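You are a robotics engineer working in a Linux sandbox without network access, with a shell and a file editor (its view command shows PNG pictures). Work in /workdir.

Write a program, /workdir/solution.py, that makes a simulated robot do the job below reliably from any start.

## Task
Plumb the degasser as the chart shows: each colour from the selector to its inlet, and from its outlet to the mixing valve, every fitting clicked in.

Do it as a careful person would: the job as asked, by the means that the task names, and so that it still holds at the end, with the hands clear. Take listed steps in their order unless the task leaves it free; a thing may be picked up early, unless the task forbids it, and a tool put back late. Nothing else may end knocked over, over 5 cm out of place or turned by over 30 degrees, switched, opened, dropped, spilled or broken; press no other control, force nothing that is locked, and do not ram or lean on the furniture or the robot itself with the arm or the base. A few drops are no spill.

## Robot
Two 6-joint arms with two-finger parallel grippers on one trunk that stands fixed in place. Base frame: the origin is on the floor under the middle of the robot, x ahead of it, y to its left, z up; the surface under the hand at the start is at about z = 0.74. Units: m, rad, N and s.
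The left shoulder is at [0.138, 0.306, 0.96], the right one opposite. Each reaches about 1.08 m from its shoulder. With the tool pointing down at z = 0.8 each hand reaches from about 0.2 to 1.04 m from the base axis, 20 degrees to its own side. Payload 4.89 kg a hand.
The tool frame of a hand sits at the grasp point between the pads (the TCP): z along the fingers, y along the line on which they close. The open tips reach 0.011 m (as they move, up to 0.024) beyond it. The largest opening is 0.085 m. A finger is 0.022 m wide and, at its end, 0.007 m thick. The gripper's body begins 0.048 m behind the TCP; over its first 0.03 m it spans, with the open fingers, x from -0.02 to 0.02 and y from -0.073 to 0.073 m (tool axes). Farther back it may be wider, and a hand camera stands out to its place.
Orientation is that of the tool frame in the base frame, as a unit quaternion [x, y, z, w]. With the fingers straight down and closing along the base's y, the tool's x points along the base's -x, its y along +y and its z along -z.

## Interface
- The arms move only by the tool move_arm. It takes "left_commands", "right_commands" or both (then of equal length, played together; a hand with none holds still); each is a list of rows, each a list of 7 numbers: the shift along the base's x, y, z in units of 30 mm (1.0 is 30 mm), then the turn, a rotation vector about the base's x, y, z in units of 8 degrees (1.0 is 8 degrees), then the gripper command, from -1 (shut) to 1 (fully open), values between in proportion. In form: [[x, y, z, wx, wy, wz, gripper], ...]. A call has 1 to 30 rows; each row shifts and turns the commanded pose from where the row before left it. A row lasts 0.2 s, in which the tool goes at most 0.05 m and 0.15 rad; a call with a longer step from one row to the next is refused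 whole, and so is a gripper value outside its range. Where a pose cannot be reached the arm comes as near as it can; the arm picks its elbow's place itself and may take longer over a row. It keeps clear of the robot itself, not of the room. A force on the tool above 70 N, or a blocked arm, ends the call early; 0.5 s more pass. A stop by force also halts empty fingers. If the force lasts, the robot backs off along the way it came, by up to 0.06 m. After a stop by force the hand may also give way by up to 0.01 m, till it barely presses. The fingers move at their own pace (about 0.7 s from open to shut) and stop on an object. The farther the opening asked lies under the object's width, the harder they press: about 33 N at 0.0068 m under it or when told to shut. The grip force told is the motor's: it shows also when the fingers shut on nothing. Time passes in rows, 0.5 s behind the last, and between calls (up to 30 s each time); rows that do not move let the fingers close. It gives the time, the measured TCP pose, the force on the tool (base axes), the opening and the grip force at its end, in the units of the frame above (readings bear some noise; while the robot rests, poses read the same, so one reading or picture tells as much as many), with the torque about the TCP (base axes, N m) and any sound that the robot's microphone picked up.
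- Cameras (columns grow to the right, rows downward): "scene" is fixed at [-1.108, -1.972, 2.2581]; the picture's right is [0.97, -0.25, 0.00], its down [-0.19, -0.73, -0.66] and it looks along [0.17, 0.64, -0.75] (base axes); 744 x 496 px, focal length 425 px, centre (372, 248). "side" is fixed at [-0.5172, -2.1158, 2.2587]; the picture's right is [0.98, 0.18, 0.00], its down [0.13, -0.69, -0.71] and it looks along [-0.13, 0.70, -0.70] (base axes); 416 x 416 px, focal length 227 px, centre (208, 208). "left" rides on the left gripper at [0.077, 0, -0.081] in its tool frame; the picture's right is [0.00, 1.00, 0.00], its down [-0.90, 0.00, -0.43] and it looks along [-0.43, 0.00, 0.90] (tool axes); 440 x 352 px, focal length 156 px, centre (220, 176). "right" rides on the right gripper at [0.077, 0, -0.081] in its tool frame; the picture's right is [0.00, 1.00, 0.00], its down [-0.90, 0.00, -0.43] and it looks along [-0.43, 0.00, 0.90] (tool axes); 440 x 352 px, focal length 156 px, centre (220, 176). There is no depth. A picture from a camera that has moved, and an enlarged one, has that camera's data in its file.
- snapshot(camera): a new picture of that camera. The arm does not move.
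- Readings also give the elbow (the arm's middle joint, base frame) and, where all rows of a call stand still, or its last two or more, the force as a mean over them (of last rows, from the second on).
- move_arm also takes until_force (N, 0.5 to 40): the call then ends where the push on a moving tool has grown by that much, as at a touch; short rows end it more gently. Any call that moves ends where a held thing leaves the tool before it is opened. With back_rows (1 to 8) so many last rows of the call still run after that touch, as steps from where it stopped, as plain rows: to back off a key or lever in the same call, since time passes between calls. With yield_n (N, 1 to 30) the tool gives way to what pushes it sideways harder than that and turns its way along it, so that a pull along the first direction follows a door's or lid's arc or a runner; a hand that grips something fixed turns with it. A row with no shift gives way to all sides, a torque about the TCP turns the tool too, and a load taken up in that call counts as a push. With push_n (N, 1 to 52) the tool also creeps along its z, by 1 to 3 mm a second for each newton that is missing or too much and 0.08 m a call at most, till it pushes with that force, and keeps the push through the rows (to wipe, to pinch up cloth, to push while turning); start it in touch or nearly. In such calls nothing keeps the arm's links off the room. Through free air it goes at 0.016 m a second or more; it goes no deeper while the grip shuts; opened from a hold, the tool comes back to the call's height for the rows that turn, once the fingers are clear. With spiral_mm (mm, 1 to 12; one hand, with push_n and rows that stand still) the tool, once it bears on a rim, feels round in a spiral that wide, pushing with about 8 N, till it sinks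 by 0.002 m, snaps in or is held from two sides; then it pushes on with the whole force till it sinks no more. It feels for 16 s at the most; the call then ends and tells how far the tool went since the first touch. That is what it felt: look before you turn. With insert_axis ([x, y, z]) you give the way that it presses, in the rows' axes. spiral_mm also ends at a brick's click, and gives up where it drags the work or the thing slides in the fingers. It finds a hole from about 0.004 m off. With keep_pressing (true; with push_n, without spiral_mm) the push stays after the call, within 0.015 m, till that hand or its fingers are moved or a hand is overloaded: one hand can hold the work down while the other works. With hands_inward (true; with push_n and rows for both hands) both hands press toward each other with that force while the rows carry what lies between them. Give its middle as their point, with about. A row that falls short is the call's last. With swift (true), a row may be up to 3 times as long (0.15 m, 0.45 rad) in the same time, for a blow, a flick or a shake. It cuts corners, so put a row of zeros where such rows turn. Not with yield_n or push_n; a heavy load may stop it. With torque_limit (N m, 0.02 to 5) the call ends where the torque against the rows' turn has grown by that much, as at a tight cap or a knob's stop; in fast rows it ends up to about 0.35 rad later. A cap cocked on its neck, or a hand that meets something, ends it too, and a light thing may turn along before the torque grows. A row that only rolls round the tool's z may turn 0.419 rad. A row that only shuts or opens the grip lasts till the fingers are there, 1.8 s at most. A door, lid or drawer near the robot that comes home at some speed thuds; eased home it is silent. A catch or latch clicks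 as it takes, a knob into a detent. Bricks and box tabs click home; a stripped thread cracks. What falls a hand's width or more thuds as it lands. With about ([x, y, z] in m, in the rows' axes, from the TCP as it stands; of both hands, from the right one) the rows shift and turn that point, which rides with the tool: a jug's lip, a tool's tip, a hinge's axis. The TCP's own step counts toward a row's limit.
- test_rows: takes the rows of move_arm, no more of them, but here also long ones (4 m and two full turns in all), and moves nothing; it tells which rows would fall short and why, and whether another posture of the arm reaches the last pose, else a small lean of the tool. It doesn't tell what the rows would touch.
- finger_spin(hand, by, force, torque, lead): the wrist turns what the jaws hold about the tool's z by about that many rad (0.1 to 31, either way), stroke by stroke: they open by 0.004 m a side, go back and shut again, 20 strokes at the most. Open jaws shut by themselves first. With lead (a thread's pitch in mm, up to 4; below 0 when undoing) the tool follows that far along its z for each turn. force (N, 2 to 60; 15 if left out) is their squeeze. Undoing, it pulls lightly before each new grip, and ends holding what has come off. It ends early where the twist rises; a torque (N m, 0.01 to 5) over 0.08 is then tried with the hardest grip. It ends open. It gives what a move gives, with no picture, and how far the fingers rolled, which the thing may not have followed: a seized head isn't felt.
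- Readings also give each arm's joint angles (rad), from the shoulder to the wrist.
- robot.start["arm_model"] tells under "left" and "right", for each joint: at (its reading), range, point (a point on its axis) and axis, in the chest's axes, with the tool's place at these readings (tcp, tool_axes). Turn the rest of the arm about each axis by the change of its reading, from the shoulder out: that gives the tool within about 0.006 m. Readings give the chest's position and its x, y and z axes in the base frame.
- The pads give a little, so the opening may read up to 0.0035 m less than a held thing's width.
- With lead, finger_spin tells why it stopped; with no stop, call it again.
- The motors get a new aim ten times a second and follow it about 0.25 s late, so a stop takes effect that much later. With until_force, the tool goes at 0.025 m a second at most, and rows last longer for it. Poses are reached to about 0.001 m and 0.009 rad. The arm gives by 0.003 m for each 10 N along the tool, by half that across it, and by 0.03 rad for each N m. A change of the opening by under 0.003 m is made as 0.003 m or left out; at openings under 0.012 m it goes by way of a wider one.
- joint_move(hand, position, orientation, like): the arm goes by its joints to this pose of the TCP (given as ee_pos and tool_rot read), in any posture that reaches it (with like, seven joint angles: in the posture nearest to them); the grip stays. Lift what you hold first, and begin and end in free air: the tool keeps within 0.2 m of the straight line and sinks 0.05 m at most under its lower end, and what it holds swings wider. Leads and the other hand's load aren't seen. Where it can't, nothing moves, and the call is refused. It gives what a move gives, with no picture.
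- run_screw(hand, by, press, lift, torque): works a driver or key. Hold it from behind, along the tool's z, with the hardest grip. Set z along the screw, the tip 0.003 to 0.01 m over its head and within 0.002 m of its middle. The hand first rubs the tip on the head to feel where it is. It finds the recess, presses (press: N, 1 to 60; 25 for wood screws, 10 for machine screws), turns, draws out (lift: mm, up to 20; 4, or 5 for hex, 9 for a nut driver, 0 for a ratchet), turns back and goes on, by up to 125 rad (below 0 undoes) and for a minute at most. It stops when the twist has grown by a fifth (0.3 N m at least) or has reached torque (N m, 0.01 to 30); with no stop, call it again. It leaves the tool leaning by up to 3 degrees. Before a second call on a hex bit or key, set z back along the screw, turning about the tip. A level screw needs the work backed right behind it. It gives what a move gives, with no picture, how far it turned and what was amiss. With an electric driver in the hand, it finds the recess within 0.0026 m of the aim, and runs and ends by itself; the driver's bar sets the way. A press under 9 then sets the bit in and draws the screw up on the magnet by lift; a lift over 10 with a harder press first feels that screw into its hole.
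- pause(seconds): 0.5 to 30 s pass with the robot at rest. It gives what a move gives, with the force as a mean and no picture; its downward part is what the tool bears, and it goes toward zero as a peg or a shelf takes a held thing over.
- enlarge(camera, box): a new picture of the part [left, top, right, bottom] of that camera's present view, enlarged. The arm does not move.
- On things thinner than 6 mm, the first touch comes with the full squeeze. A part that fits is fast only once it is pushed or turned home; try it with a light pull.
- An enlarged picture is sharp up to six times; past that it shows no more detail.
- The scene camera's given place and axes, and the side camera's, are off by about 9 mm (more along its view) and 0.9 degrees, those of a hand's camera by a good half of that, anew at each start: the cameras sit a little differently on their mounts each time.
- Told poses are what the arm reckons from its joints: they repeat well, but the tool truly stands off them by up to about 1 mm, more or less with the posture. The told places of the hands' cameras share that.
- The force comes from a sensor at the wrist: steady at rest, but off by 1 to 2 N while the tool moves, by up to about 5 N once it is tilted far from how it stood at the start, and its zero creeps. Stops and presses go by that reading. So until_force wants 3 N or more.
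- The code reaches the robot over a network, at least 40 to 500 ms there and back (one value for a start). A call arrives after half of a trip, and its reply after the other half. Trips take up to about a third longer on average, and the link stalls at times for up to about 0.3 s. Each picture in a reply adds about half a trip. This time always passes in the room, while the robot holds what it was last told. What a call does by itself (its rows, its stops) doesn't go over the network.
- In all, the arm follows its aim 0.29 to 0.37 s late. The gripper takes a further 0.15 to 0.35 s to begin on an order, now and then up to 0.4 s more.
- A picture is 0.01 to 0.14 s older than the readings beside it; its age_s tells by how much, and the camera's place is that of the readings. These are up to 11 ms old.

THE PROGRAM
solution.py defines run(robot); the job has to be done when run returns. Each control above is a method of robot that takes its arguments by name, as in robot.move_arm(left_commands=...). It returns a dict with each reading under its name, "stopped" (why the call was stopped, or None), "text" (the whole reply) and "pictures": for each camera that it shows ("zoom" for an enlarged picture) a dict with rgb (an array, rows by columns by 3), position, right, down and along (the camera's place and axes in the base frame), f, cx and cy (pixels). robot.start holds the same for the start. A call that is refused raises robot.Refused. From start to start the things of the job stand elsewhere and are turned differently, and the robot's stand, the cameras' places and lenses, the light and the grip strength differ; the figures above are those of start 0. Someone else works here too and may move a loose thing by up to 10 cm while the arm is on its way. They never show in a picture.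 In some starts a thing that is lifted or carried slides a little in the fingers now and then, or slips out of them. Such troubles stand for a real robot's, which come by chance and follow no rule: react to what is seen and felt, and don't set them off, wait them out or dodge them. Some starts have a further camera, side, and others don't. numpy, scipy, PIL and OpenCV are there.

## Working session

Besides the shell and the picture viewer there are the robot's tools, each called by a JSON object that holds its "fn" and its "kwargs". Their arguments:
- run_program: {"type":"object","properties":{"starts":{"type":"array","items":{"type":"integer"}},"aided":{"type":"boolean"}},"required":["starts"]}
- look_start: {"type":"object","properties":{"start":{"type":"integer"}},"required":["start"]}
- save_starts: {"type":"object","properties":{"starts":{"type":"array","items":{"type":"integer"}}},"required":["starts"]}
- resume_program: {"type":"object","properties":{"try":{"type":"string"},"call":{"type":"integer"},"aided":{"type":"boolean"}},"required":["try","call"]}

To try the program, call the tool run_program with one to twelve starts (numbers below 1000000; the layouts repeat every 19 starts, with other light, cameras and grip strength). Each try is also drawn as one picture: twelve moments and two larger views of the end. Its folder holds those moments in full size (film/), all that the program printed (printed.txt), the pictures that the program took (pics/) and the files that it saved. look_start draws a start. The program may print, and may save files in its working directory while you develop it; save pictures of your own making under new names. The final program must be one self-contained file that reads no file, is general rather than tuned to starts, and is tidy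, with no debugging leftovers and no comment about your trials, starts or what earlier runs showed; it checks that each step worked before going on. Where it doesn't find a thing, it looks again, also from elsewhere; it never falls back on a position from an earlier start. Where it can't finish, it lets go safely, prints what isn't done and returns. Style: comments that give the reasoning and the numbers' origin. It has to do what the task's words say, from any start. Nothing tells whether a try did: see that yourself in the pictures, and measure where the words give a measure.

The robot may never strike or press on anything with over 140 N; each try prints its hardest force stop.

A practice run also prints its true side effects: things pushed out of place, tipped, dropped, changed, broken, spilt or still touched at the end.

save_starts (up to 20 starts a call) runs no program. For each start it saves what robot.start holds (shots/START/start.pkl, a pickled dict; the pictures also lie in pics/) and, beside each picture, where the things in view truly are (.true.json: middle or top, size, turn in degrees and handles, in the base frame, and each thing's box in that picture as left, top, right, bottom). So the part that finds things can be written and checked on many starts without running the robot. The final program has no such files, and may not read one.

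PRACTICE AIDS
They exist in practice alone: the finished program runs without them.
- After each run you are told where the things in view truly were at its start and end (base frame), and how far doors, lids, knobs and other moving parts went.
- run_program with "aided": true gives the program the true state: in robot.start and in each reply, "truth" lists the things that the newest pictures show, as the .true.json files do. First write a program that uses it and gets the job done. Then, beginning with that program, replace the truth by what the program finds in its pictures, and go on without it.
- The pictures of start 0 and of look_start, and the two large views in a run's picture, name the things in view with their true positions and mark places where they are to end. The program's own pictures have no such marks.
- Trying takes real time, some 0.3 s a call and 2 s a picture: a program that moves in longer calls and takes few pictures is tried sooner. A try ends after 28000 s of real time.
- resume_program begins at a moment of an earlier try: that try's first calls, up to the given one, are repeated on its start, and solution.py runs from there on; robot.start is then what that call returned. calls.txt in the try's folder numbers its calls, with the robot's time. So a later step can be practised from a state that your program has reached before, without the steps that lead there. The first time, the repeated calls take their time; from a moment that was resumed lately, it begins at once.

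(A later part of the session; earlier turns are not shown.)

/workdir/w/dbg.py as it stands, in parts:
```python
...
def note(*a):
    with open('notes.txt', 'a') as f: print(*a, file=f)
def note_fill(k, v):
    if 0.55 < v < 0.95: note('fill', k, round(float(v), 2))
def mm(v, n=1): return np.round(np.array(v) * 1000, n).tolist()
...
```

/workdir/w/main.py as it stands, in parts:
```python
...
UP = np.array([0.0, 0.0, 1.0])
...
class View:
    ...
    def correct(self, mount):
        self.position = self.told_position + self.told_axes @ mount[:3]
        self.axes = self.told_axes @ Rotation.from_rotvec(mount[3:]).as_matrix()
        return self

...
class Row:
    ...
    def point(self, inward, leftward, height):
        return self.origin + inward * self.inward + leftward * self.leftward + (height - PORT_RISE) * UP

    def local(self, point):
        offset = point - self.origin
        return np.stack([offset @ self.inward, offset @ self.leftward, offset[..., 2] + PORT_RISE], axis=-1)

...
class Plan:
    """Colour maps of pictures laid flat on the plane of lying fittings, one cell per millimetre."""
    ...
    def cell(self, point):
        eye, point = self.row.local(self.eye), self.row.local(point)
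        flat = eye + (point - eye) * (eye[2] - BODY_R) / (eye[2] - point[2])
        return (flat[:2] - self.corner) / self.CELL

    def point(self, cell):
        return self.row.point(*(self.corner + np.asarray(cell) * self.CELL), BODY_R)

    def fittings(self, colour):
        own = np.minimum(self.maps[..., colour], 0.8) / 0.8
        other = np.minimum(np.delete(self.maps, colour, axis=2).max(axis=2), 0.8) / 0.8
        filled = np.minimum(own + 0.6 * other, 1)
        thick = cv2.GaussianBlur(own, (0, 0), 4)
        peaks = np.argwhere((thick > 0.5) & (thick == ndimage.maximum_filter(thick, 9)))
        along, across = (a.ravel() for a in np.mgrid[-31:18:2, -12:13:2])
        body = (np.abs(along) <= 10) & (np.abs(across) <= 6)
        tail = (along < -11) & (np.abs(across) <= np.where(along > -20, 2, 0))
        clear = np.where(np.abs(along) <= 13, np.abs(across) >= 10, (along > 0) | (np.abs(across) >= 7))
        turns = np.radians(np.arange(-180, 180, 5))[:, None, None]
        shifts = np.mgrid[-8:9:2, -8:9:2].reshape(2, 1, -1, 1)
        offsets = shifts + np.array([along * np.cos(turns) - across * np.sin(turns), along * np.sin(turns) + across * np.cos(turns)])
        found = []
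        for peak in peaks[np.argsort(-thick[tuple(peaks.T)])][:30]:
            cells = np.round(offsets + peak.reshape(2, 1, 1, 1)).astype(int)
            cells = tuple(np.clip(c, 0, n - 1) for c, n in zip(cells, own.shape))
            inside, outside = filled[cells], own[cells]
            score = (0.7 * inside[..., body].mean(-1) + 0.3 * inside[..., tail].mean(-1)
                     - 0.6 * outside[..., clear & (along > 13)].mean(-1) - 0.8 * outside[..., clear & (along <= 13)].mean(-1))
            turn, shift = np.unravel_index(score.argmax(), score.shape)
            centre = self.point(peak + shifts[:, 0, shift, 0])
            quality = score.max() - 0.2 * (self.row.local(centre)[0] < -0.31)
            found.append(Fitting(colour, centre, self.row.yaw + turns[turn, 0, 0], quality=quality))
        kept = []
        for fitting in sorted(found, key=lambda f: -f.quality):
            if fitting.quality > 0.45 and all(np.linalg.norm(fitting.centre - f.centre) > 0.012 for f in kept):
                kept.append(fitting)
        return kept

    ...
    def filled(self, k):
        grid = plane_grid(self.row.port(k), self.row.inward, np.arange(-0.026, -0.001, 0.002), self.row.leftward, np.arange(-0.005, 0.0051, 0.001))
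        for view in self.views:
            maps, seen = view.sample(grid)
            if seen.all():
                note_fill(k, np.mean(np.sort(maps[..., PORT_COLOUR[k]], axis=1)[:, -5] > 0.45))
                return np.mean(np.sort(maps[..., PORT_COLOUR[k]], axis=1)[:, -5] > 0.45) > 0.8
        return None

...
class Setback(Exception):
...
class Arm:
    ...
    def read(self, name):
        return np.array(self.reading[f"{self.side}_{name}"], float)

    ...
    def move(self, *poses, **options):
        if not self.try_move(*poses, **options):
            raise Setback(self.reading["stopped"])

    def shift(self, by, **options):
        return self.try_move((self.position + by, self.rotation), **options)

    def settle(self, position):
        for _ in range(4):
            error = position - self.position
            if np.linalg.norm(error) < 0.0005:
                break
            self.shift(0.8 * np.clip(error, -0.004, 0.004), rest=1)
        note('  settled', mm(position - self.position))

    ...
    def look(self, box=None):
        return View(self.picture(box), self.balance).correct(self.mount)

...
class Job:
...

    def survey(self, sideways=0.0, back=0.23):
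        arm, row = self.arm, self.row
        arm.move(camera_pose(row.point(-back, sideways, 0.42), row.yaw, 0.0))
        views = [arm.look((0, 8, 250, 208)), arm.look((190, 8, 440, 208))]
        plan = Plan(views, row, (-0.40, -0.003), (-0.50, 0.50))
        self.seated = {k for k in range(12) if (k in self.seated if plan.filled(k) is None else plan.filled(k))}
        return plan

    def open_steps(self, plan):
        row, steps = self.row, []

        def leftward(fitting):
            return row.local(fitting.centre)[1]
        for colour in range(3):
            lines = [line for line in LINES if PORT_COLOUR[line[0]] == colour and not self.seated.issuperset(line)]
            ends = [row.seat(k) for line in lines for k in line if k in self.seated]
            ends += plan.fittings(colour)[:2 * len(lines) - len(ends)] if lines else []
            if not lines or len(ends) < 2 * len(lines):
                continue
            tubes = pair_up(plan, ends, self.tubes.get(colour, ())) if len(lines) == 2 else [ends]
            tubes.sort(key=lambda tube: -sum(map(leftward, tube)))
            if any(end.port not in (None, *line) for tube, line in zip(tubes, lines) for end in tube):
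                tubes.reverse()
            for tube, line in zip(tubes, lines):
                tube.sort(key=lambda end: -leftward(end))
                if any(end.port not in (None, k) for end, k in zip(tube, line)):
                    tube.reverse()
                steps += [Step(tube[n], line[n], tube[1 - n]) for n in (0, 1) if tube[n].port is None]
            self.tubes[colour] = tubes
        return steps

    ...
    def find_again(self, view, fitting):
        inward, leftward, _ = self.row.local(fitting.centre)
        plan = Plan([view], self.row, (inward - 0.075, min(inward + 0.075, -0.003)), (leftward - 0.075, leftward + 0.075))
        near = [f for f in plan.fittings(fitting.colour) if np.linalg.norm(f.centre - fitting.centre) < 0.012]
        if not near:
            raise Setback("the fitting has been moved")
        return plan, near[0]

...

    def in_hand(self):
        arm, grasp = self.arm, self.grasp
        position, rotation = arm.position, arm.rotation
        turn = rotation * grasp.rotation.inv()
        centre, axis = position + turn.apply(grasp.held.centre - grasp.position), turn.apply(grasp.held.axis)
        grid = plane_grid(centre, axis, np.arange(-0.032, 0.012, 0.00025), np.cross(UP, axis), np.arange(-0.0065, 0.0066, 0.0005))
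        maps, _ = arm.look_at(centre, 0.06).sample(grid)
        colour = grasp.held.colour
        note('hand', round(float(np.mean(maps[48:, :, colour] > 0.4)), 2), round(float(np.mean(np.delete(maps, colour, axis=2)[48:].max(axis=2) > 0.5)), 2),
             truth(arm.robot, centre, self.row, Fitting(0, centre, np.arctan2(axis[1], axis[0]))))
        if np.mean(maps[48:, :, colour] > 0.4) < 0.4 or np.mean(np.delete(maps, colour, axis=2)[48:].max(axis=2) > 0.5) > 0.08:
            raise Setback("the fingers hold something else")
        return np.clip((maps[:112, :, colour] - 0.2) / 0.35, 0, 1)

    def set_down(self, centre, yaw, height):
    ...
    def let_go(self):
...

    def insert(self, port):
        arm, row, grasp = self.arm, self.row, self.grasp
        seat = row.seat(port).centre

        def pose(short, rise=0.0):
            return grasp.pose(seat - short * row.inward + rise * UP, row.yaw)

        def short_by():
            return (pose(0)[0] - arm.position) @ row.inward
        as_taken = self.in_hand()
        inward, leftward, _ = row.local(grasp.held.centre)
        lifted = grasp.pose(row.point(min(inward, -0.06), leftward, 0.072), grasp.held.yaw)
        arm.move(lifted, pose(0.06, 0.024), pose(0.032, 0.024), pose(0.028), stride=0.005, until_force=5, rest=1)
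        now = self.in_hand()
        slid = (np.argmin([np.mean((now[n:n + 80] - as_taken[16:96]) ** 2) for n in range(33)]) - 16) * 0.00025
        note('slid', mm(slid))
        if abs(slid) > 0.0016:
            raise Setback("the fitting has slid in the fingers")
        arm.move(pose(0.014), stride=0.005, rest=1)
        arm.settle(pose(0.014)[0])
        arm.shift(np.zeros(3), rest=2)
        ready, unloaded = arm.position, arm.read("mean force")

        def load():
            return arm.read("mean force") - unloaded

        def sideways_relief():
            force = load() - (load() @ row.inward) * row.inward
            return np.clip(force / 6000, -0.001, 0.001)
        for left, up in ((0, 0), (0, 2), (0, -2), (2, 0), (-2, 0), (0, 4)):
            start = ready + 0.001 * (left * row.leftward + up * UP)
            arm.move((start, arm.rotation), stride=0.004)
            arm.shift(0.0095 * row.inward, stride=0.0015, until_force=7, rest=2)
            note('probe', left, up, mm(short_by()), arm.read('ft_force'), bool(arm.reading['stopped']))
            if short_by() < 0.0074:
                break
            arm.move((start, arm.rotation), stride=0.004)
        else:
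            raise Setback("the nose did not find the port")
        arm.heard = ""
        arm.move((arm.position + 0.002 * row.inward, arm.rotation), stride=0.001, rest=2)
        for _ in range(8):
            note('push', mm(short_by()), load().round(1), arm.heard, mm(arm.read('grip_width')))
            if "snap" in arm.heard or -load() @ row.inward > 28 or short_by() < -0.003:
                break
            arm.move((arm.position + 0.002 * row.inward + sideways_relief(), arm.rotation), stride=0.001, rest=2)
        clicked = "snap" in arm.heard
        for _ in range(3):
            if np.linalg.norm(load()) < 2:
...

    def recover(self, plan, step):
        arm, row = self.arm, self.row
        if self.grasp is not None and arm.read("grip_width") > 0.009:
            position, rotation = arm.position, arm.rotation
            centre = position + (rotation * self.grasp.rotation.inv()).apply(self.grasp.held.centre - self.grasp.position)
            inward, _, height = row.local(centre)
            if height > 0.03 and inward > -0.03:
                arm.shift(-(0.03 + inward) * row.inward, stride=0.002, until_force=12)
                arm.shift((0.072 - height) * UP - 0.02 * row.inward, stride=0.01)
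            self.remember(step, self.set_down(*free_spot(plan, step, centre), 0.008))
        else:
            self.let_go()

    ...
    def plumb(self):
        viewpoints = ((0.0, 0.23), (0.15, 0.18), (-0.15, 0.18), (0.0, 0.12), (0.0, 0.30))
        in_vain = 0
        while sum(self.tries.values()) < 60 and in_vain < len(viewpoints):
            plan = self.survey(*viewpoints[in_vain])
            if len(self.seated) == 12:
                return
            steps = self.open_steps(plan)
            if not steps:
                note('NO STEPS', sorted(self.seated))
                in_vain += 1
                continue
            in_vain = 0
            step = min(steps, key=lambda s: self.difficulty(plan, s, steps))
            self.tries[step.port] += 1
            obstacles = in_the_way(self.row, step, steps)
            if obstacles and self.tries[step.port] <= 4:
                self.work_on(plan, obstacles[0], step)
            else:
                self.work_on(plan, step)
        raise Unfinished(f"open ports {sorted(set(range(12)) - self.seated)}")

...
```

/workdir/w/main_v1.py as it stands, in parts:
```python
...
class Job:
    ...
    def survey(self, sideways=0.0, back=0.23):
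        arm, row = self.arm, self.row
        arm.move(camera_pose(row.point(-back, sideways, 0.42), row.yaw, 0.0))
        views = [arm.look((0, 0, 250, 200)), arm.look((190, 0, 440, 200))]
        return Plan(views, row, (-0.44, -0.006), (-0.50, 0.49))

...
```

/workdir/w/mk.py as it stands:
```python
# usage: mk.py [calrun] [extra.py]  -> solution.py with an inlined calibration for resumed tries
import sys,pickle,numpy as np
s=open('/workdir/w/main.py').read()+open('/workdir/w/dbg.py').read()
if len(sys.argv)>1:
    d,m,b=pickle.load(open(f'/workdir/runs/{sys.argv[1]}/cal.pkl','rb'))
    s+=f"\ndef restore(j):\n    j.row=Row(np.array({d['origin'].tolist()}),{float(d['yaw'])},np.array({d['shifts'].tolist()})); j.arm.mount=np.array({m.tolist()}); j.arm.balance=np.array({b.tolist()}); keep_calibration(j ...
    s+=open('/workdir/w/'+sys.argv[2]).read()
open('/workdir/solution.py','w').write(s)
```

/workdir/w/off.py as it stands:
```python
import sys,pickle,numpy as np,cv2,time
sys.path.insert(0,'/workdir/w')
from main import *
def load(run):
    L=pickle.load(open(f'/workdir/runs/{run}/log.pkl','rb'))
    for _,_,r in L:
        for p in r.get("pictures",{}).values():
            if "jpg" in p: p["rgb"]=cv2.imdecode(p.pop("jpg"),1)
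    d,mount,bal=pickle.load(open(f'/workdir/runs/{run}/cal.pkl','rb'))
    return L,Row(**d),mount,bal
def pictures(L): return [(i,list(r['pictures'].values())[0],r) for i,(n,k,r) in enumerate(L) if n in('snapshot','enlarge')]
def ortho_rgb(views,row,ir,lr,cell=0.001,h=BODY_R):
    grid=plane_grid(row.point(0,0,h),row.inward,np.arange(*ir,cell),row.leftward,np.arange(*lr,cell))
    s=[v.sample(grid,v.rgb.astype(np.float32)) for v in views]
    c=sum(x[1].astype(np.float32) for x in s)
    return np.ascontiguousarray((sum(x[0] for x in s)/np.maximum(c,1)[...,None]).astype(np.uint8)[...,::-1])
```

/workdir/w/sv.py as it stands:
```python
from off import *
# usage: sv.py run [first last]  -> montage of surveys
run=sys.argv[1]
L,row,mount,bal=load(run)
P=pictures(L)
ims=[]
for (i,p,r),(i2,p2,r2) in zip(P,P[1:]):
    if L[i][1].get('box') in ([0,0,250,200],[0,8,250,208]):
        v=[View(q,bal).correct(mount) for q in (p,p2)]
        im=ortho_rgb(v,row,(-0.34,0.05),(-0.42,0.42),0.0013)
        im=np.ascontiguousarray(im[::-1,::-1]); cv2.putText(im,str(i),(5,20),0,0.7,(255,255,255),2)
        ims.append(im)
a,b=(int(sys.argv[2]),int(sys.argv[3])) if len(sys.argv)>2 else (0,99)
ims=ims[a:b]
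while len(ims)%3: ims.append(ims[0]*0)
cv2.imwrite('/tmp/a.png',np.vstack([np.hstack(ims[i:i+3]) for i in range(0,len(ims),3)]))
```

View /tmp/a.png

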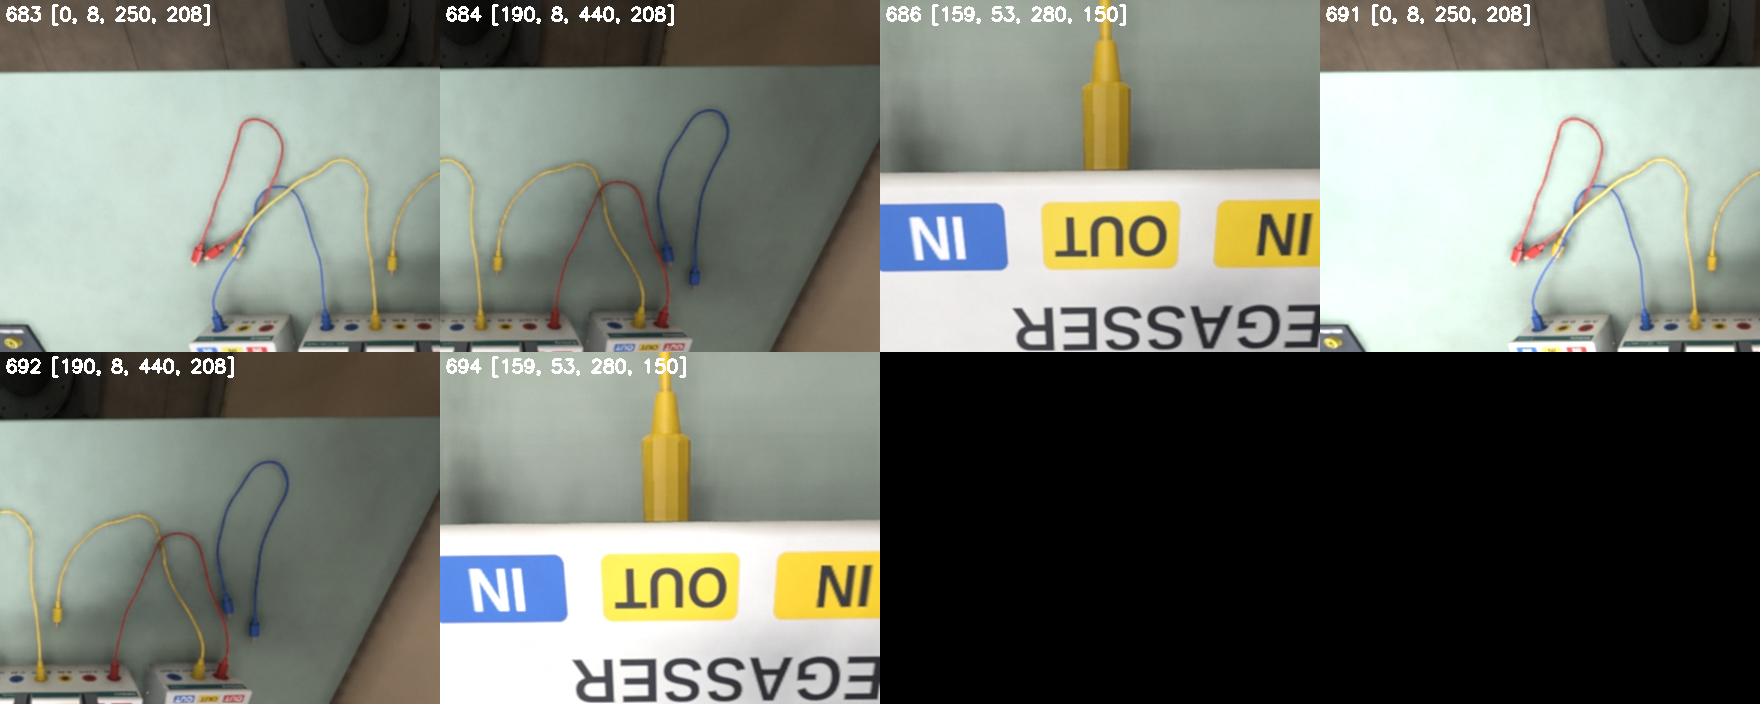

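```bash
cd /workdir/w && python3 - <<'E'
s=open('main.py').read()
def rep(a,b,n=1):
    global s
    assert s.count(a)>=1,a
    s=s.replace(a,b)
a=s.index("    def insert(self, port):"); b=s.index("    def recover(self")
s=s[:a]+'''    def insert(self, port):
        arm, row, grasp = self.arm, self.row, self.grasp
        seat = row.seat(port).centre

        def pose(short, rise=0.0):
            return grasp.pose(seat - short * row.inward + rise * UP, row.yaw)
        self.check_hand()
        inward, leftward, _ = row.local(grasp.held.centre)
        lifted = grasp.pose(row.point(min(inward, -0.06), leftward, 0.072), grasp.held.yaw)
        arm.move(lifted, pose(0.06, 0.024), pose(0.032, 0.024), pose(0.028), pose(0.015), stride=0.005, until_force=5, rest=1)
        for left, up in ((0, 0), (0, 3), (0, -3), (3, 1.5), (-3, 1.5), (0, 6)):
            ready = pose(0.013)[0] + 0.001 * (left * row.leftward + up * UP)
            arm.move((ready, pose(0)[1]), stride=0.004, rest=1)
            arm.settle(ready)
            if self.press_home(pose(0)[0]):
                self.let_go()
                return
        raise Setback("the fitting did not click")

    def press_home(self, home):
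        arm, inward = self.arm, self.row.inward
        arm.shift(np.zeros(3), rest=2)
        unloaded, arm.heard = arm.read("mean force"), ""

        def nudge(by):
            force = arm.read("mean force") - unloaded
            relief = np.clip((force - (force @ inward) * inward) / 7000, -0.001, 0.001)
            arm.move((arm.position + by * inward + relief, arm.rotation), stride=0.001, rest=2)
            note('push', mm((home - arm.position) @ inward), (arm.read("mean force") - unloaded).round(1), arm.heard, mm(arm.read('grip_width')))
            return (home - arm.position) @ inward, (unloaded - arm.read("mean force")) @ inward
        short, push = nudge(0.005)
        while "snap" not in arm.heard and short > -0.004 and push < (11 if short > 0.0075 else 27):
            short, push = nudge(0.002)
        for _ in range(3):
            if abs(push) > 2:
                short, push = nudge(-push / 3600)
        if "snap" not in arm.heard:
            arm.shift((short - 0.015) * inward, stride=0.002)
        return "snap" in arm.heard

'''+s[b:]
rep("    def in_hand(self):","    def check_hand(self):")
rep("        return np.clip((maps[:112, :, colour] - 0.2) / 0.35, 0, 1)\n","")
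rep("def survey(self, sideways=0.0, back=0.23):","def survey(self, sideways, back):")
rep("arm.look((0, 8, 250, 208)), arm.look((190, 8, 440, 208))","arm.look((0, 0, 250, 200)), arm.look((190, 0, 440, 200))")
rep("viewpoints = ((0.0, 0.23), (0.15, 0.18), (-0.15, 0.18), (0.0, 0.12), (0.0, 0.30))","viewpoints = ((0.0, 0.19), (0.15, 0.16), (-0.15, 0.16), (0.0, 0.10), (0.0, 0.30))")
rep("[:, -5] > 0.45) > 0.8","[:, -5] > 0.45) > 0.6")
rep("if 0.55 < v","if 0.55 < v") if False else None
rep("    def fittings(self, colour):\n","    def fittings(self, colour, seated):\n")
rep("""        kept = []
        for fitting in sorted(found""","""        plugs = [self.point(self.cell(self.row.seat(k).centre)) for k in seated]
        found = [f for f in found if all(np.linalg.norm(f.centre - plug) > 0.022 for plug in plugs)]
        kept = []
        for fitting in sorted(found""")
rep("plan.fittings(colour)[:","plan.fittings(colour, self.seated)[:")
rep("plan.fittings(fitting.colour) if","plan.fittings(fitting.colour, self.seated) if")
rep("< 60 and in_vain","< 30 and in_vain")
open('main.py','w').write(s)
s=open('dbg.py').read()
rep("0.55 < v < 0.95","0.35 < v < 0.85")
open('dbg.py','w').write(s)
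E
cat > d9.py <<'E'
from off import *
import main
main.note_fill=main.note=lambda *a:None
L,row,mount,bal=load(sys.argv[1]); i=int(sys.argv[2])
v=[View(list(L[j][2]['pictures'].values())[0],bal).correct(mount) for j in (i,i+1)]
plan=Plan(v,row,(-0.40,-0.003),(-0.5,0.5)); seated={k for k in range(12) if plan.filled(k)}
print(seated)
for c in range(3): print(c,[((row.local(f.centre)[:2]*1000).round().tolist(),round(np.degrees(f.yaw)),round(float(f.quality),2)) for f in plan.fittings(c,seated)])
E
python3 d9.py 012_start17 683; python3 d9.py 012_start17 691
```

```text
{0, 1, 3, 6, 8, 11}
0 [([-104.0, -292.0], -30, 0.72), ([-109.0, -266.0], -50, 0.65), ([-97.0, 261.0], -155, 0.51)]
1 [([-90.0, 8.0], 0, 0.82), ([-114.0, -229.0], -30, 0.55)]
2 [([-98.0, 272.0], 25, 0.92), ([-59.0, 325.0], 15, 0.91)]
{0, 1, 3, 6, 8, 11}
0 [([-104.0, -292.0], -30, 0.69), ([-109.0, -267.0], -55, 0.66)]
1 [([-88.0, 8.0], 0, 0.82), ([-115.0, -229.0], -30, 0.54)]
2 [([-98.0, 272.0], 25, 0.92), ([-59.0, 325.0], 20, 0.9)]
```

```bash
cd /workdir && python3 w/mk.py && python3 -c "import solution"
```

```text
(no output)
```

{"fn": "run_program", "kwargs": {"starts": [0,9,17,1,2,10,11,12], "aided": true}}

```text
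start 0: the program ran to its end; ended at 786 s after 440 calls; force stops 0; side effects: none; picture: runs/014_start0/film.png
truly, at the start (base frame, m): red tube middle [0.396, 0.298, 0.743]; red fitting middle [0.506, 0.358, 0.747], turned 106.0 degrees; red fitting middle [0.521, 0.307, 0.747], turned 106.0 degrees; yellow tube middle [0.356, 0.162, 0.744]; yellow fitting middle [0.457, 0.236, 0.747], turned 109.0 degrees; yellow fitting middle [0.48, 0.187, 0.747], turned 115.0 degrees; blue tube middle [0.367, 0.476, 0.743]; blue fitting middle [0.492, 0.482, 0.747], turned 80.0 degrees; blue fitting middle [0.483, 0.429, 0.747], turned 80.0 degrees; red tube middle [0.364, -0.163, 0.743]; red fitting middle [0.458, -0.08, 0.747], turned 119.0 degrees; red fitting middle [0.484, -0.128, 0.747], turned 119.0 degrees; yellow tube middle [0.382, 0.141, 0.743]; yellow fitting middle [0.508, 0.137, 0.747], turned 74.0 degrees; yellow fitting middle [0.493, 0.086, 0.747], turned 79.0 degrees; blue tube middle [0.392, 0.031, 0.743]
truly, at the end (base frame, m): red tube middle [0.448, 0.345, 0.763]; red fitting middle [0.561, 0.432, 0.788], turned 90.0 degrees; red fitting middle [0.562, 0.265, 0.788], turned 90.0 degrees; yellow tube middle [0.453, 0.292, 0.763]; yellow fitting middle [0.561, 0.396, 0.788], turned 90.0 degrees; yellow fitting middle [0.562, 0.189, 0.788], turned 90.0 degrees; blue tube middle [0.458, 0.236, 0.765]; blue fitting middle [0.562, 0.36, 0.788], turned 89.0 degrees; blue fitting middle [0.561, 0.113, 0.788], turned 90.0 degrees; red tube middle [0.459, 0.104, 0.765]; red fitting middle [0.562, 0.227, 0.788], turned 90.0 degrees; red fitting middle [0.562, -0.02, 0.788], turned 90.0 degrees; yellow tube middle [0.453, 0.039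, 0.763]; yellow fitting middle [0.561, 0.151, 0.788], turned 90.0 degrees; yellow fitting middle [0.562, -0.056, 0.788], turned 90.0 degrees; blue tube middle [0.451, 0.008, 0.763]
all done

start 9: the program ran to its end; ended at 976 s after 457 calls; force stops 0; side effects: none; picture: runs/014_start9/film.png
truly, at the start (base frame, m): red tube middle [0.436, 0.217, 0.744]; red fitting middle [0.531, 0.301, 0.747], turned 118.0 degrees; red fitting middle [0.556, 0.252, 0.747], turned 118.0 degrees; yellow tube middle [0.508, 0.19, 0.743]; yellow fitting middle [0.633, 0.196, 0.747], turned 80.0 degrees; yellow fitting middle [0.624, 0.142, 0.747], turned 80.0 degrees; blue tube middle [0.477, 0.409, 0.743]; blue fitting middle [0.598, 0.44, 0.747], turned 92.0 degrees; blue fitting middle [0.6, 0.386, 0.747], turned 92.0 degrees; red tube middle [0.465, -0.175, 0.743]; red fitting middle [0.578, -0.119, 0.747], turned 104.0 degrees; red fitting middle [0.591, -0.172, 0.747], turned 104.0 degrees; yellow tube middle [0.454, 0.057, 0.743]; yellow fitting middle [0.571, 0.102, 0.747], turned 98.0 degrees; yellow fitting middle [0.579, 0.049, 0.747], turned 98.0 degrees; blue tube middle [0.422, -0.015, 0.743]
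truly, at the end (base frame, m): red tube middle [0.548, 0.294, 0.762]; red fitting middle [0.661, 0.382, 0.788], turned 90.0 degrees; red fitting middle [0.661, 0.215, 0.788], turned 90.0 degrees; yellow tube middle [0.552, 0.243, 0.763]; yellow fitting middle [0.661, 0.346, 0.788], turned 91.0 degrees; yellow fitting middle [0.662, 0.139, 0.788], turned 90.0 degrees; blue tube middle [0.558, 0.187, 0.765]; blue fitting middle [0.661, 0.31, 0.788], turned 90.0 degrees; blue fitting middle [0.661, 0.063, 0.788], turned 90.0 degrees; red tube middle [0.558, 0.054, 0.766]; red fitting middle [0.662, 0.177, 0.788], turned 90.0 degrees; red fitting middle [0.661, -0.07, 0.788], turned 90.0 degrees; yellow tube middle [0.553, 0.001, 0.763]; yellow fitting middle [0.662, 0.101, 0.788], turned 90.0 degrees; yellow fitting middle [0.661, -0.106, 0.788], turned 90.0 degrees; blue tube middle [0.548, -0.055, 0.763]
all done

start 17: the program ran to its end; ended at 1238 s after 633 calls; force stops 0; side effects: none; picture: runs/014_start17/film.png
truly, at the start (base frame, m): red tube middle [0.442, 0.144, 0.743]; red fitting middle [0.528, 0.235, 0.747], turned 120.0 degrees; red fitting middle [0.558, 0.189, 0.747], turned 123.0 degrees; yellow tube middle [0.407, 0.131, 0.744]; yellow fitting middle [0.533, 0.138, 0.747], turned 87.0 degrees; yellow fitting middle [0.523, 0.089, 0.747], turned 81.0 degrees; blue tube middle [0.453, 0.333, 0.743]; blue fitting middle [0.563, 0.394, 0.747], turned 107.0 degrees; blue fitting middle [0.578, 0.343, 0.747], turned 107.0 degrees; red tube middle [0.453, -0.147, 0.743]; red fitting middle [0.576, -0.162, 0.747], turned 75.0 degrees; red fitting middle [0.56, -0.212, 0.747], turned 72.0 degrees; yellow tube middle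 [0.403, 0.006, 0.743]; yellow fitting middle [0.522, 0.046, 0.747], turned 96.0 degrees; yellow fitting middle [0.527, -0.007, 0.747], turned 96.0 degrees; blue tube middle [0.427, -0.1, 0.743]
truly, at the end (base frame, m): red tube middle [0.5, 0.235, 0.763]; red fitting middle [0.612, 0.332, 0.788], turned 90.0 degrees; red fitting middle [0.612, 0.165, 0.788], turned 90.0 degrees; yellow tube middle [0.503, 0.204, 0.764]; yellow fitting middle [0.612, 0.296, 0.788], turned 90.0 degrees; yellow fitting middle [0.611, 0.089, 0.788], turned 90.0 degrees; blue tube middle [0.423, 0.349, 0.743]; blue fitting middle [0.561, 0.394, 0.747], turned 105.0 degrees; blue fitting middle [0.52, 0.341, 0.747], turned 115.0 degrees; red tube middle [0.486, -0.011, 0.754]; red fitting middle [0.612, 0.127, 0.788], turned 90.0 degrees; red fitting middle [0.509, -0.211, 0.747], turned 28.0 degrees; yellow tube middle [0.48, 0.074, 0.752]; yellow fitting middle [0.612, 0.051, 0.788], turned 90.0 degrees; yellow fitting middle [0.546, -0.024, 0.747], turned 59.0 degrees; blue tube middle [0.471, -0.156, 0.753]
UNFINISHED open ports [2, 7, 8, 9, 10]

start 1: the program ran to its end; ended at 1078 s after 577 calls; force stops 0; side effects: none; picture: runs/014_start1/film.png
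truly, at the start (base frame, m): red tube middle [0.347, 0.197, 0.743]; red fitting middle [0.459, 0.253, 0.747], turned 104.0 degrees; red fitting middle [0.472, 0.2, 0.747], turned 104.0 degrees; yellow tube middle [0.298, 0.143, 0.744]; yellow fitting middle [0.424, 0.16, 0.747], turned 84.0 degrees; yellow fitting middle [0.417, 0.106, 0.747], turned 83.0 degrees; blue tube middle [0.275, 0.247, 0.743]; blue fitting middle [0.396, 0.278, 0.747], turned 92.0 degrees; blue fitting middle [0.398, 0.224, 0.747], turned 89.0 degrees; red tube middle [0.351, -0.228, 0.743]; red fitting middle [0.46, -0.166, 0.747], turned 107.0 degrees; red fitting middle [0.476, -0.217, 0.747], turned 107.0 degrees; yellow tube middle [0.327, -0.015, 0.743]; yellow fitting middle [0.434, 0.051, 0.747], turned 109.0 degrees; yellow fitting middle [0.452, 0.0, 0.747], turned 109.0 degrees; blue tube middle [0.34, -0.123, 0.743]
truly, at the end (base frame, m): red tube middle [0.398, 0.25, 0.762]; red fitting middle [0.511, 0.332, 0.788], turned 90.0 degrees; red fitting middle [0.512, 0.165, 0.788], turned 90.0 degrees; yellow tube middle [0.405, 0.176, 0.763]; yellow fitting middle [0.512, 0.296, 0.788], turned 90.0 degrees; yellow fitting middle [0.512, 0.089, 0.788], turned 90.0 degrees; blue tube middle [0.409, 0.142, 0.766]; blue fitting middle [0.512, 0.26, 0.788], turned 90.0 degrees; blue fitting middle [0.512, 0.013, 0.788], turned 90.0 degrees; red tube middle [0.408, 0.004, 0.765]; red fitting middle [0.511, 0.127, 0.788], turned 90.0 degrees; red fitting middle [0.512, -0.12, 0.788], turned 90.0 degrees; yellow tube middle [0.403, -0.061, 0.763]; yellow fitting middle [0.512, 0.051, 0.788], turned 90.0 degrees; yellow fitting middle [0.511, -0.156, 0.788], turned 90.0 degrees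; blue tube middle [0.401, -0.091, 0.762]
all done

start 2: the program ran to its end; ended at 1008 s after 582 calls; force stops 0; side effects: none; picture: runs/014_start2/film.png
truly, at the start (base frame, m): red tube middle [0.394, 0.164, 0.743]; red fitting middle [0.518, 0.177, 0.747], turned 84.0 degrees; red fitting middle [0.512, 0.124, 0.747], turned 84.0 degrees; yellow tube middle [0.5, 0.134, 0.743]; yellow fitting middle [0.617, 0.179, 0.747], turned 98.0 degrees; yellow fitting middle [0.625, 0.125, 0.747], turned 98.0 degrees; blue tube middle [0.394, 0.312, 0.743]; blue fitting middle [0.517, 0.338, 0.747], turned 90.0 degrees; blue fitting middle [0.517, 0.284, 0.747], turned 90.0 degrees; red tube middle [0.42, -0.206, 0.743]; red fitting middle [0.538, -0.176, 0.747], turned 96.0 degrees; red fitting middle [0.545, -0.223, 0.747], turned 99.0 degrees; yellow tube middle [0.432, -0.003, 0.743]; yellow fitting middle [0.545, 0.051, 0.747], turned 103.0 degrees; yellow fitting middle [0.557, -0.002, 0.747], turned 103.0 degrees; blue tube middle [0.504, -0.169, 0.743]
truly, at the end (base frame, m): red tube middle [0.55, 0.24, 0.762]; red fitting middle [0.662, 0.332, 0.788], turned 90.0 degrees; red fitting middle [0.661, 0.165, 0.788], turned 90.0 degrees; yellow tube middle [0.555, 0.206, 0.762]; yellow fitting middle [0.661, 0.296, 0.788], turned 90.0 degrees; yellow fitting middle [0.662, 0.089, 0.788], turned 90.0 degrees; blue tube middle [0.558, 0.135, 0.765]; blue fitting middle [0.662, 0.26, 0.788], turned 90.0 degrees; blue fitting middle [0.662, 0.013, 0.788], turned 90.0 degrees; red tube middle [0.561, -0.014, 0.766]; red fitting middle [0.662, 0.127, 0.788], turned 90.0 degrees; red fitting middle [0.662, -0.12, 0.788],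 turned 90.0 degrees; yellow tube middle [0.554, -0.044, 0.763]; yellow fitting middle [0.661, 0.051, 0.788], turned 90.0 degrees; yellow fitting middle [0.662, -0.156, 0.788], turned 90.0 degrees; blue tube middle [0.563, -0.068, 0.762]
all done

start 10: the program ran to its end; ended at 1056 s after 570 calls; force stops 0; side effects: none; picture: runs/014_start10/film.png
truly, at the start (base frame, m): red tube middle [0.453, 0.257, 0.743]; red fitting middle [0.579, 0.25, 0.747], turned 81.0 degrees; red fitting middle [0.564, 0.199, 0.747], turned 75.0 degrees; yellow tube middle [0.492, 0.125, 0.743]; yellow fitting middle [0.617, 0.135, 0.747], turned 82.0 degrees; yellow fitting middle [0.61, 0.082, 0.747], turned 82.0 degrees; blue tube middle [0.481, 0.301, 0.743]; blue fitting middle [0.593, 0.358, 0.747], turned 106.0 degrees; blue fitting middle [0.607, 0.307, 0.747], turned 104.0 degrees; red tube middle [0.466, -0.181, 0.743]; red fitting middle [0.592, -0.184, 0.747], turned 76.0 degrees; red fitting middle [0.579, -0.236, 0.747], turned 76.0 degrees; yellow tube middle [0.513, 0.005, 0.743]; yellow fitting middle [0.636, 0.03, 0.747], turned 89.0 degrees; yellow fitting middle [0.635, -0.024, 0.747], turned 89.0 degrees; blue tube middle [0.395, -0.034, 0.743]
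truly, at the end (base frame, m): red tube middle [0.548, 0.245, 0.762]; red fitting middle [0.662, 0.332, 0.788], turned 90.0 degrees; red fitting middle [0.662, 0.165, 0.788], turned 90.0 degrees; yellow tube middle [0.553, 0.192, 0.762]; yellow fitting middle [0.662, 0.296, 0.788], turned 90.0 degrees; yellow fitting middle [0.662, 0.089, 0.788], turned 90.0 degrees; blue tube middle [0.558, 0.136, 0.764]; blue fitting middle [0.662, 0.26, 0.788], turned 91.0 degrees; blue fitting middle [0.661, 0.013, 0.788], turned 90.0 degrees; red tube middle [0.56, -0.008, 0.764]; red fitting middle [0.662, 0.127, 0.788], turned 91.0 degrees; red fitting middle [0.662, -0.12, 0.788], turned 90.0 degrees; yellow tube middle [0.556, -0.048, 0.762]; yellow fitting middle [0.661, 0.051, 0.788], turned 90.0 degrees; yellow fitting middle [0.662, -0.156, 0.788], turned 90.0 degrees; blue tube middle [0.561, -0.084, 0.764]
all done

start 11: the program ran to its end; ended at 1218 s after 596 calls; force stops 0; side effects: none; picture: runs/014_start11/film.png
truly, at the start (base frame, m): red tube middle [0.378, 0.22, 0.745]; red fitting middle [0.467, 0.305, 0.747], turned 115.0 degrees; red fitting middle [0.498, 0.261, 0.747], turned 120.0 degrees; yellow tube middle [0.405, 0.191, 0.743]; yellow fitting middle [0.531, 0.197, 0.747], turned 80.0 degrees; yellow fitting middle [0.52, 0.143, 0.747], turned 83.0 degrees; blue tube middle [0.372, 0.41, 0.743]; blue fitting middle [0.496, 0.429, 0.747], turned 87.0 degrees; blue fitting middle [0.493, 0.375, 0.747], turned 87.0 degrees; red tube middle [0.323, -0.128, 0.744]; red fitting middle [0.449, -0.12, 0.747], turned 83.0 degrees; red fitting middle [0.439, -0.174, 0.747], turned 83.0 degrees; yellow tube middle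 [0.37, 0.057, 0.743]; yellow fitting middle [0.49, 0.096, 0.747], turned 96.0 degrees; yellow fitting middle [0.495, 0.042, 0.747], turned 96.0 degrees; blue tube middle [0.383, -0.113, 0.743]
truly, at the end (base frame, m): red tube middle [0.463, 0.29, 0.755]; red fitting middle [0.562, 0.382, 0.788], turned 90.0 degrees; red fitting middle [0.56, 0.315, 0.747], turned 146.0 degrees; yellow tube middle [0.428, 0.207, 0.756]; yellow fitting middle [0.475, 0.276, 0.747], turned -79.0 degrees; yellow fitting middle [0.562, 0.139, 0.788], turned 90.0 degrees; blue tube middle [0.361, 0.417, 0.743]; blue fitting middle [0.496, 0.429, 0.747], turned 87.0 degrees; blue fitting middle [0.469, 0.393, 0.747], turned 95.0 degrees; red tube middle [0.321, -0.142, 0.743]; red fitting middle [0.443, -0.151, 0.747], turned 66.0 degrees; red fitting middle [0.438, -0.174, 0.747], turned 86.0 degrees; yellow tube middle [0.452, -0.001, 0.764]; yellow fitting middle [0.562, 0.101, 0.788], turned 90.0 degrees; yellow fitting middle [0.562, -0.106, 0.788], turned 90.0 degrees; blue tube middle [0.449, -0.062, 0.762]
UNFINISHED open ports [1, 2, 3, 4, 7, 9]

start 12: the program ran to its end; ended at 862 s after 424 calls; force stops 0; side effects: none; picture: runs/014_start12/film.png
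truly, at the start (base frame, m): red tube middle [0.509, 0.239, 0.743]; red fitting middle [0.632, 0.266, 0.747], turned 91.0 degrees; red fitting middle [0.631, 0.211, 0.747], turned 86.0 degrees; yellow tube middle [0.492, 0.18, 0.743]; yellow fitting middle [0.615, 0.159, 0.747], turned 71.0 degrees; yellow fitting middle [0.595, 0.109, 0.747], turned 68.0 degrees; blue tube middle [0.51, 0.399, 0.743]; blue fitting middle [0.633, 0.374, 0.747], turned 66.0 degrees; blue fitting middle [0.611, 0.325, 0.747], turned 66.0 degrees; red tube middle [0.465, -0.175, 0.743]; red fitting middle [0.59, -0.161, 0.747], turned 84.0 degrees; red fitting middle [0.585, -0.214, 0.747], turned 84.0 degrees; yellow tube middle [0.554, 0.059, 0.743]; yellow fitting middle [0.668, 0.11, 0.747], turned 102.0 degrees; yellow fitting middle [0.679, 0.058, 0.747], turned 102.0 degrees; blue tube middle [0.56, -0.114, 0.743]
truly, at the end (base frame, m): red tube middle [0.598, 0.246, 0.763]; red fitting middle [0.711, 0.332, 0.788], turned 90.0 degrees; red fitting middle [0.712, 0.165, 0.788], turned 90.0 degrees; yellow tube middle [0.603, 0.194, 0.761]; yellow fitting middle [0.711, 0.296, 0.788], turned 90.0 degrees; yellow fitting middle [0.712, 0.089, 0.788], turned 90.0 degrees; blue tube middle [0.607, 0.135, 0.764]; blue fitting middle [0.711, 0.26, 0.787], turned 90.0 degrees; blue fitting middle [0.711, 0.013, 0.788], turned 90.0 degrees; red tube middle [0.608, 0.004, 0.764]; red fitting middle [0.711, 0.127, 0.788], turned 90.0 degrees; red fitting middle [0.711, -0.12, 0.788], turned 90.0 degrees; yellow tube middle [0.603, -0.052, 0.763]; yellow fitting middle [0.712, 0.051, 0.788], turned 90.0 degrees; yellow fitting middle [0.712, -0.156, 0.788], turned 90.0 degrees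; blue tube middle [0.598, -0.105, 0.762]
all done
```

```bash
cd /workdir/w && cat > brief.py <<'E'
import sys,re
for run in [a for a in sys.argv[1:] if a!='-v']:
    print('#',run)
    out=[]
    for b in open(f'/workdir/runs/{run}/notes.txt').read().split('== ')[1:]:
        ls=b.strip().split('\n'); h=ls[0].split()
        n=len(re.findall('settled',b))
        ok='snap' in b and 'SETBACK' not in b
        odd=[re.sub(r'stopped in row \d+ \(left hand\): ','',l)[:60] for l in ls if re.match('SETBACK|HEARD|touch|STOPPED|NO STEPS|way in|fill|NOTE',l)]
        ab=re.search(r'above \[(.*?),(.*?),.*\] (\S+) \S+ (.*)',b); sd=re.search(r'set down \[(.*?),(.*?),.*\] (\S+)',b)
        if ok and not odd and n<=2: out.append(f'{h[1]}+'); continue
        out.append(f"\n  {h[0][0]}{h[1]}@{h[3]} "+(f"({float(ab[1]):.0f},{float(ab[2]):.0f},{float(ab[3]):.0f}) {' '.join(ab[4].split())}" if ab else '')+(f" ->({float(sd[1]):.0f},{float(sd[2]):.0f},{float(sd[3]):.0f})" if sd else '')+(f' tries{n-1}' if n>2 else '')+(' OK' if ok else '')+' '+'; '.join(odd)+' |')
    print(' '.join(out))
E
sed -i 's/\[0,0,250,200\],\[0,8,250,208\]/[0,0,250,200],[0,8,250,208]/' sv.py; python3 brief.py 014_start{0,9,17,1,2,10,11,12}
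```

```text
# 014_start0
5+ 6+ 10+ 8+ 
  a7@130 (-90,259,-10) light ->(-105,271,-10)  | 0+ 1+ 3+ 
  a4@234 (-114,-251,29) light ->(-119,-257,25)  | 11+ 
  a9@283 (-88,-298,29) light ->(-105,-298,26)  | 4+ 9+ 
  a2@363 (-81,312,-10) light ->(-105,312,-10)  | 7+ 2+
# 014_start9
5+ 6+ 8+ 
  a7@117 (-72,265,2) light ->(-105,271,0)  | 0+ 1+ 3+ 
  a4@226 (-95,-240,14) light ->(-119,-258,10)  | 11+ 10+ 
  a2@298 (-74,320,2) light ->(-105,319,0)  | 7+ 2+ 
  a9@382 (-82,-292,14) light ->(-105,-298,10)  | 4+ 9+
# 014_start17
5+ 6+ 
  p1@79 (-85,71,-16) crowded light ->(-105,59,-15)  | 3+ 
  p1@125 (-34,65,12) beside light ->(-105,47,15)  | 1+ 
  a7@177 (-44,272,17) light ->(-105,272,20)  | 0+ 
  a4@224 (-47,-232,-15) light ->(-105,-232,-20)  | 
  p10@243 (-82,-89,-29) crowded light touch [-0.8, 0.4, 5.3] [-0.4  0.9  0.3]; SETBACK the fingers shut on nothing | 
  p10@261 (-83,-90,-30) crowded light way in [-0.0, 4.0, 0.0]; touch [-0.5, 0.2, 6.2] [-0.6  0.8  0.6]; SETBACK the fingers shut on nothing | 
  p10@277 (-83,-91,-30) crowded light way in [-0.0, 4.0, 0.0]; touch [0.1, 0.4, 6.1] [-0.9  0.7  0.4]; SETBACK the fingers shut on nothing | 
  a10@294 (-82,-91,-31) crowded light way in [-0.0, 4.0, 0.0]; touch [-0.4, -0.3, 6.3] [-0.6  0.9  0.7]; SETBACK the fingers shut on nothing | 
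  a4@310 (-105,-233,-30) light ->(-105,-210,-26)  | 
  a9@327 (-69,-281,-17) light ->(-105,-281,-20)  | 11+ 
  a10@374 (-82,-92,-31) crowded light way in [-0.0, 4.0, 0.0]; touch [-0.6, 0.2, 6.4] [-0.6  0.5  0.5]; SETBACK the fingers shut on nothing | 
  a10@391 (-82,-92,-31) crowded light way in [4.0, 4.0, 0.0]; touch [0.3, -0.5, 7.0] [-0.5  0.5  0.3]; SETBACK the fingers shut on nothing | 
  a10@409 (-82,-92,-31) crowded light way in [4.0, 4.0, 0.0]; touch [-0.3, 0.5, 6.7] [-0.5  0.  -0.5]; SETBACK the fingers shut on nothing | 
  p10@425 (-81,-92,-31) crowded light way in [4.0, 4.0, 0.0]; touch [-1.1, -0.0, 6.8] [-0.5 -0.2  0.1]; SETBACK the fingers shut on nothing | 
  p8@443 (-83,-112,13) crowded light way in [4.0, -4.0, 0.0]; touch [-0.8, -0.7, 6.7] [-0.5 -0.3 -0.1]; SETBACK the fingers shut on nothing | 4+ 
  p10@494 (-80,-91,-31) crowded light way in [-4.0, 4.0, 0.0]; touch [-0.3, -0.4, 6.2] [-0.8 -0.6 -0.1]; SETBACK the fingers shut on nothing | 
  p10@511 (-79,-91,-31) crowded light way in [-4.0, 4.0, 0.0]; touch [-0.7, 0.0, 6.0] [-0.6 -0.3 -0.5]; SETBACK the fingers shut on nothing | 
  p10@530 (-79,-91,-31) crowded light way in [-4.0, 4.0, 0.0]; touch [0.4, 0.6, 6.1] [-0.5 -0.4 -0.6]; SETBACK the fingers shut on nothing | 
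  p10@550 (-78,-91,-32) crowded light way in [-4.0, 4.0, 0.0]; touch [0.1, -0.3, 6.2] [-0.2 -0.4 -0.3]; SETBACK the fingers shut on nothing | 
  p8@570 (-76,-113,27) crowded light way in [0.0, -4.0, 0.0]; touch [-1.0, 0.0, 6.8] [-0.2 -0.7 -0.7]; SETBACK the fingers shut on nothing | 
  p10@586 (-78,-92,-31) crowded light way in [-4.0, 4.0, 0.0]; touch [-0.6, 0.4, 6.1] [-0.3 -0.4 -0.3]; SETBACK the fingers shut on nothing | 
  p8@602 (-74,-114,26) crowded light way in [0.0, -4.0, 0.0]; touch [-0.9, -0.6, 6.5] [ 0.2 -0.4 -0.3]; SETBACK the fingers shut on nothing | 
  p10@620 (-77,-94,-31) crowded light way in [-4.0, 4.0, 0.0]; touch [0.0, 0.1, 5.9] [ 0.  -0.2  0.1]; SETBACK the fingers shut on nothing |
# 014_start1
5+ 6+ 0+ 
  a2@108 (-126,208,2) light ->(-134,208,5)  | 1+ 
  a2@157 (-134,208,4) light ->(-163,268,5)  | 3+ 
  a10@206 (-66,-74,1) light ->(-105,-74,-0)  | 8+ 
  a4@253 (-63,-236,17) light ->(-105,-266,15)  | 
  a11@272 (-56,-194,9) light ->(-105,-169,5)  | 
  p10@289 (-104,-74,-0) crowded light ->(-105,-50,-0) way in [0.0, 8.0, 0.0] | 10+ 
  a9@337 (-48,-288,18) light ->(-105,-300,15)  | 
  p11@352 (-100,-172,-6) crowded light ->(-105,-154,-5)  | 
  p11@371 (-104,-154,-3) firm SETBACK the held thing left the tool; the commanded pose is  | 11+ 4+ 9+ 
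  p7@484 (-123,165,3) crowded light ->(-105,160,5) way in [4.0, -4.0, 0.0] | 
  p2@505 (-162,269,11) firm SETBACK the fingers shut on nothing | 7+ 2+
# 014_start2
6+ 1+ 8+ 
  a3@105 (-158,63,-9) crowded light ->(-134,39,-10) way in [4.0, 8.0, 0.0] | 
  a0@122 (-154,107,-10) crowded light ->(-148,136,-10) way in [4.0, 8.0, 0.0] | 5+ 
  p3@176 (-134,39,-10) crowded light ->(-134,39,-10) way in [4.0, -0.0, 0.0] | 
  p3@197 (-134,40,-10) crowded light ->(-134,39,-10) way in [0.0, 4.0, 0.0] | 
  p3@214 (-134,40,-10) crowded light ->(-134,34,-10) way in [0.0, 4.0, 0.0] | 
  a7@233 (-157,214,-1) light ->(-163,226,-0)  | 0+ 
  a4@277 (-134,-240,-2) crowded light ->(-119,-203,-0) way in [0.0, 8.0, 0.0] | 
  a11@298 (-40,-188,37) light ->(-105,-165,26)  | 11+ 
  a4@347 (-130,-200,13) crowded light ->(-119,-158,10)  | 10+ 3+ 
  p4@426 (-119,-158,17) crowded light ->(-105,-152,15)  | 9+ 4+ 
  p7@505 (-163,225,1) crowded light ->(-177,231,-0)  | 7+ 2+
# 014_start10
5+ 10+ 
  a8@78 (-156,-70,9) crowded light ->(-163,-52,10) way in [4.0, -8.0, 0.0] | 6+ 
  a7@130 (-66,237,15) light ->(-105,213,15)  | 0+ 
  a7@181 (-101,212,8) light ->(-105,223,5)  | 
  a4@200 (-82,-254,-14) light ->(-105,-260,-15)  | 1+ 11+ 
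  a7@274 (-104,222,8) crowded light ->(-163,240,10)  | 3+ 
  a4@319 (-105,-260,-18) crowded light ->(-105,-206,-20)  | 8+ 
  a2@364 (-84,288,5) light ->(-105,306,5)  | 
  p7@383 (-139,224,18) crowded light ->(-163,201,15) way in [0.0, -4.0, 0.0] | 7+ 2+ 
  a9@468 (-94,-306,-14) light ->(-105,-306,-15)  | 
  p4@485 (-102,-206,-9) crowded light ->(-105,-170,-10) way in [4.0, 16.0, 0.0] | 4+ 9+
# 014_start11
5+ 6+ 
  a7@78 (-80,255,-4) light ->(-105,273,0)  | 0+ 
  p1@126 (-18,72,-70) light touch [-2.7, 0.3, 3.7] [0.  0.1 0.4]; SETBACK the fingers shut on nothing | 
  p1@141 (-18,72,-70) light touch [-2.9, 0.7, 3.9] [0.6 0.2 0.8]; SETBACK the fingers shut on nothing | 
  a1@158 (-18,72,-70) light ->(-105,54,-26)  | 
  p3@177 (-14,174,48) light SETBACK the fingers shut on nothing | 
  p3@193 (-15,176,47) light SETBACK the fingers shut on nothing | 
  p3@207 (-15,176,47) light SETBACK the fingers shut on nothing | 
  a4@224 (-124,-240,-7) crowded light ->(-148,-257,-5) way in [4.0, -8.0, 0.0] | 11+ 10+ 8+ 
  p3@331 (-15,178,47) light SETBACK the fingers shut on nothing | 
  p3@346 (-16,181,42) light SETBACK the fingers shut on nothing | 
  p3@360 (-16,182,44) light SETBACK the fingers shut on nothing | 
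  p3@374 (-16,183,44) light SETBACK the fingers shut on nothing | 
  a3@387 (-16,185,42) light SETBACK the fingers shut on nothing | 
  p3@401 (-16,186,42) light SETBACK the fingers shut on nothing | 
  a3@418 (-16,187,44) light SETBACK the fingers shut on nothing | 
  p3@435 (-16,188,45) light SETBACK the fingers shut on nothing | 
  p1@452 (-103,47,-67) crowded light ->(-134,41,-26) way in [4.0, 4.0, 0.0] | 
  p1@473 (-126,37,-68) crowded light ->(-134,43,-26) way in [-4.0, -4.0, -0.0] | 
  p1@494 (-132,42,-60) crowded light ->(-134,43,-26)  | 
  p3@509 (-16,190,44) light SETBACK the fingers shut on nothing | 
  p1@526 (-131,40,-63) crowded light ->(-134,40,-26)  | 
  p3@545 (-12,195,59) light HEARD thud 545; touch [-3.5, -0.9, 3.7] [ 0.6 -1.   2.1]; SETBACK the fingers shut on nothing | 
  p1@561 (-59,139,0) crowded light ->(-105,151,0) way in [-4.0, 8.0, 0.0] | 
  p3@582 (-13,196,56) light touch [-2.3, -1.2, 2.2] [-0.1 -1.4  1.4]; SETBACK the fingers shut on nothing |
# 014_start12
8+ 
  a7@46 (-112,255,-24) light ->(-119,267,-25)  | 0+ 1+ 3+ 
  a4@142 (-133,-231,-6) light ->(-148,-249,-5)  | 11+ 10+ 6+ 5+ 4+ 9+ 
  a2@353 (-90,304,-24) light ->(-105,304,-25)  | 7+ 2+
```

```bash
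cd /workdir/w && python3 sv.py 014_start17 0 12 && cp /tmp/a.png /tmp/b.png && python3 sv.py 014_start11 0 12
```

```text
(no output)
```

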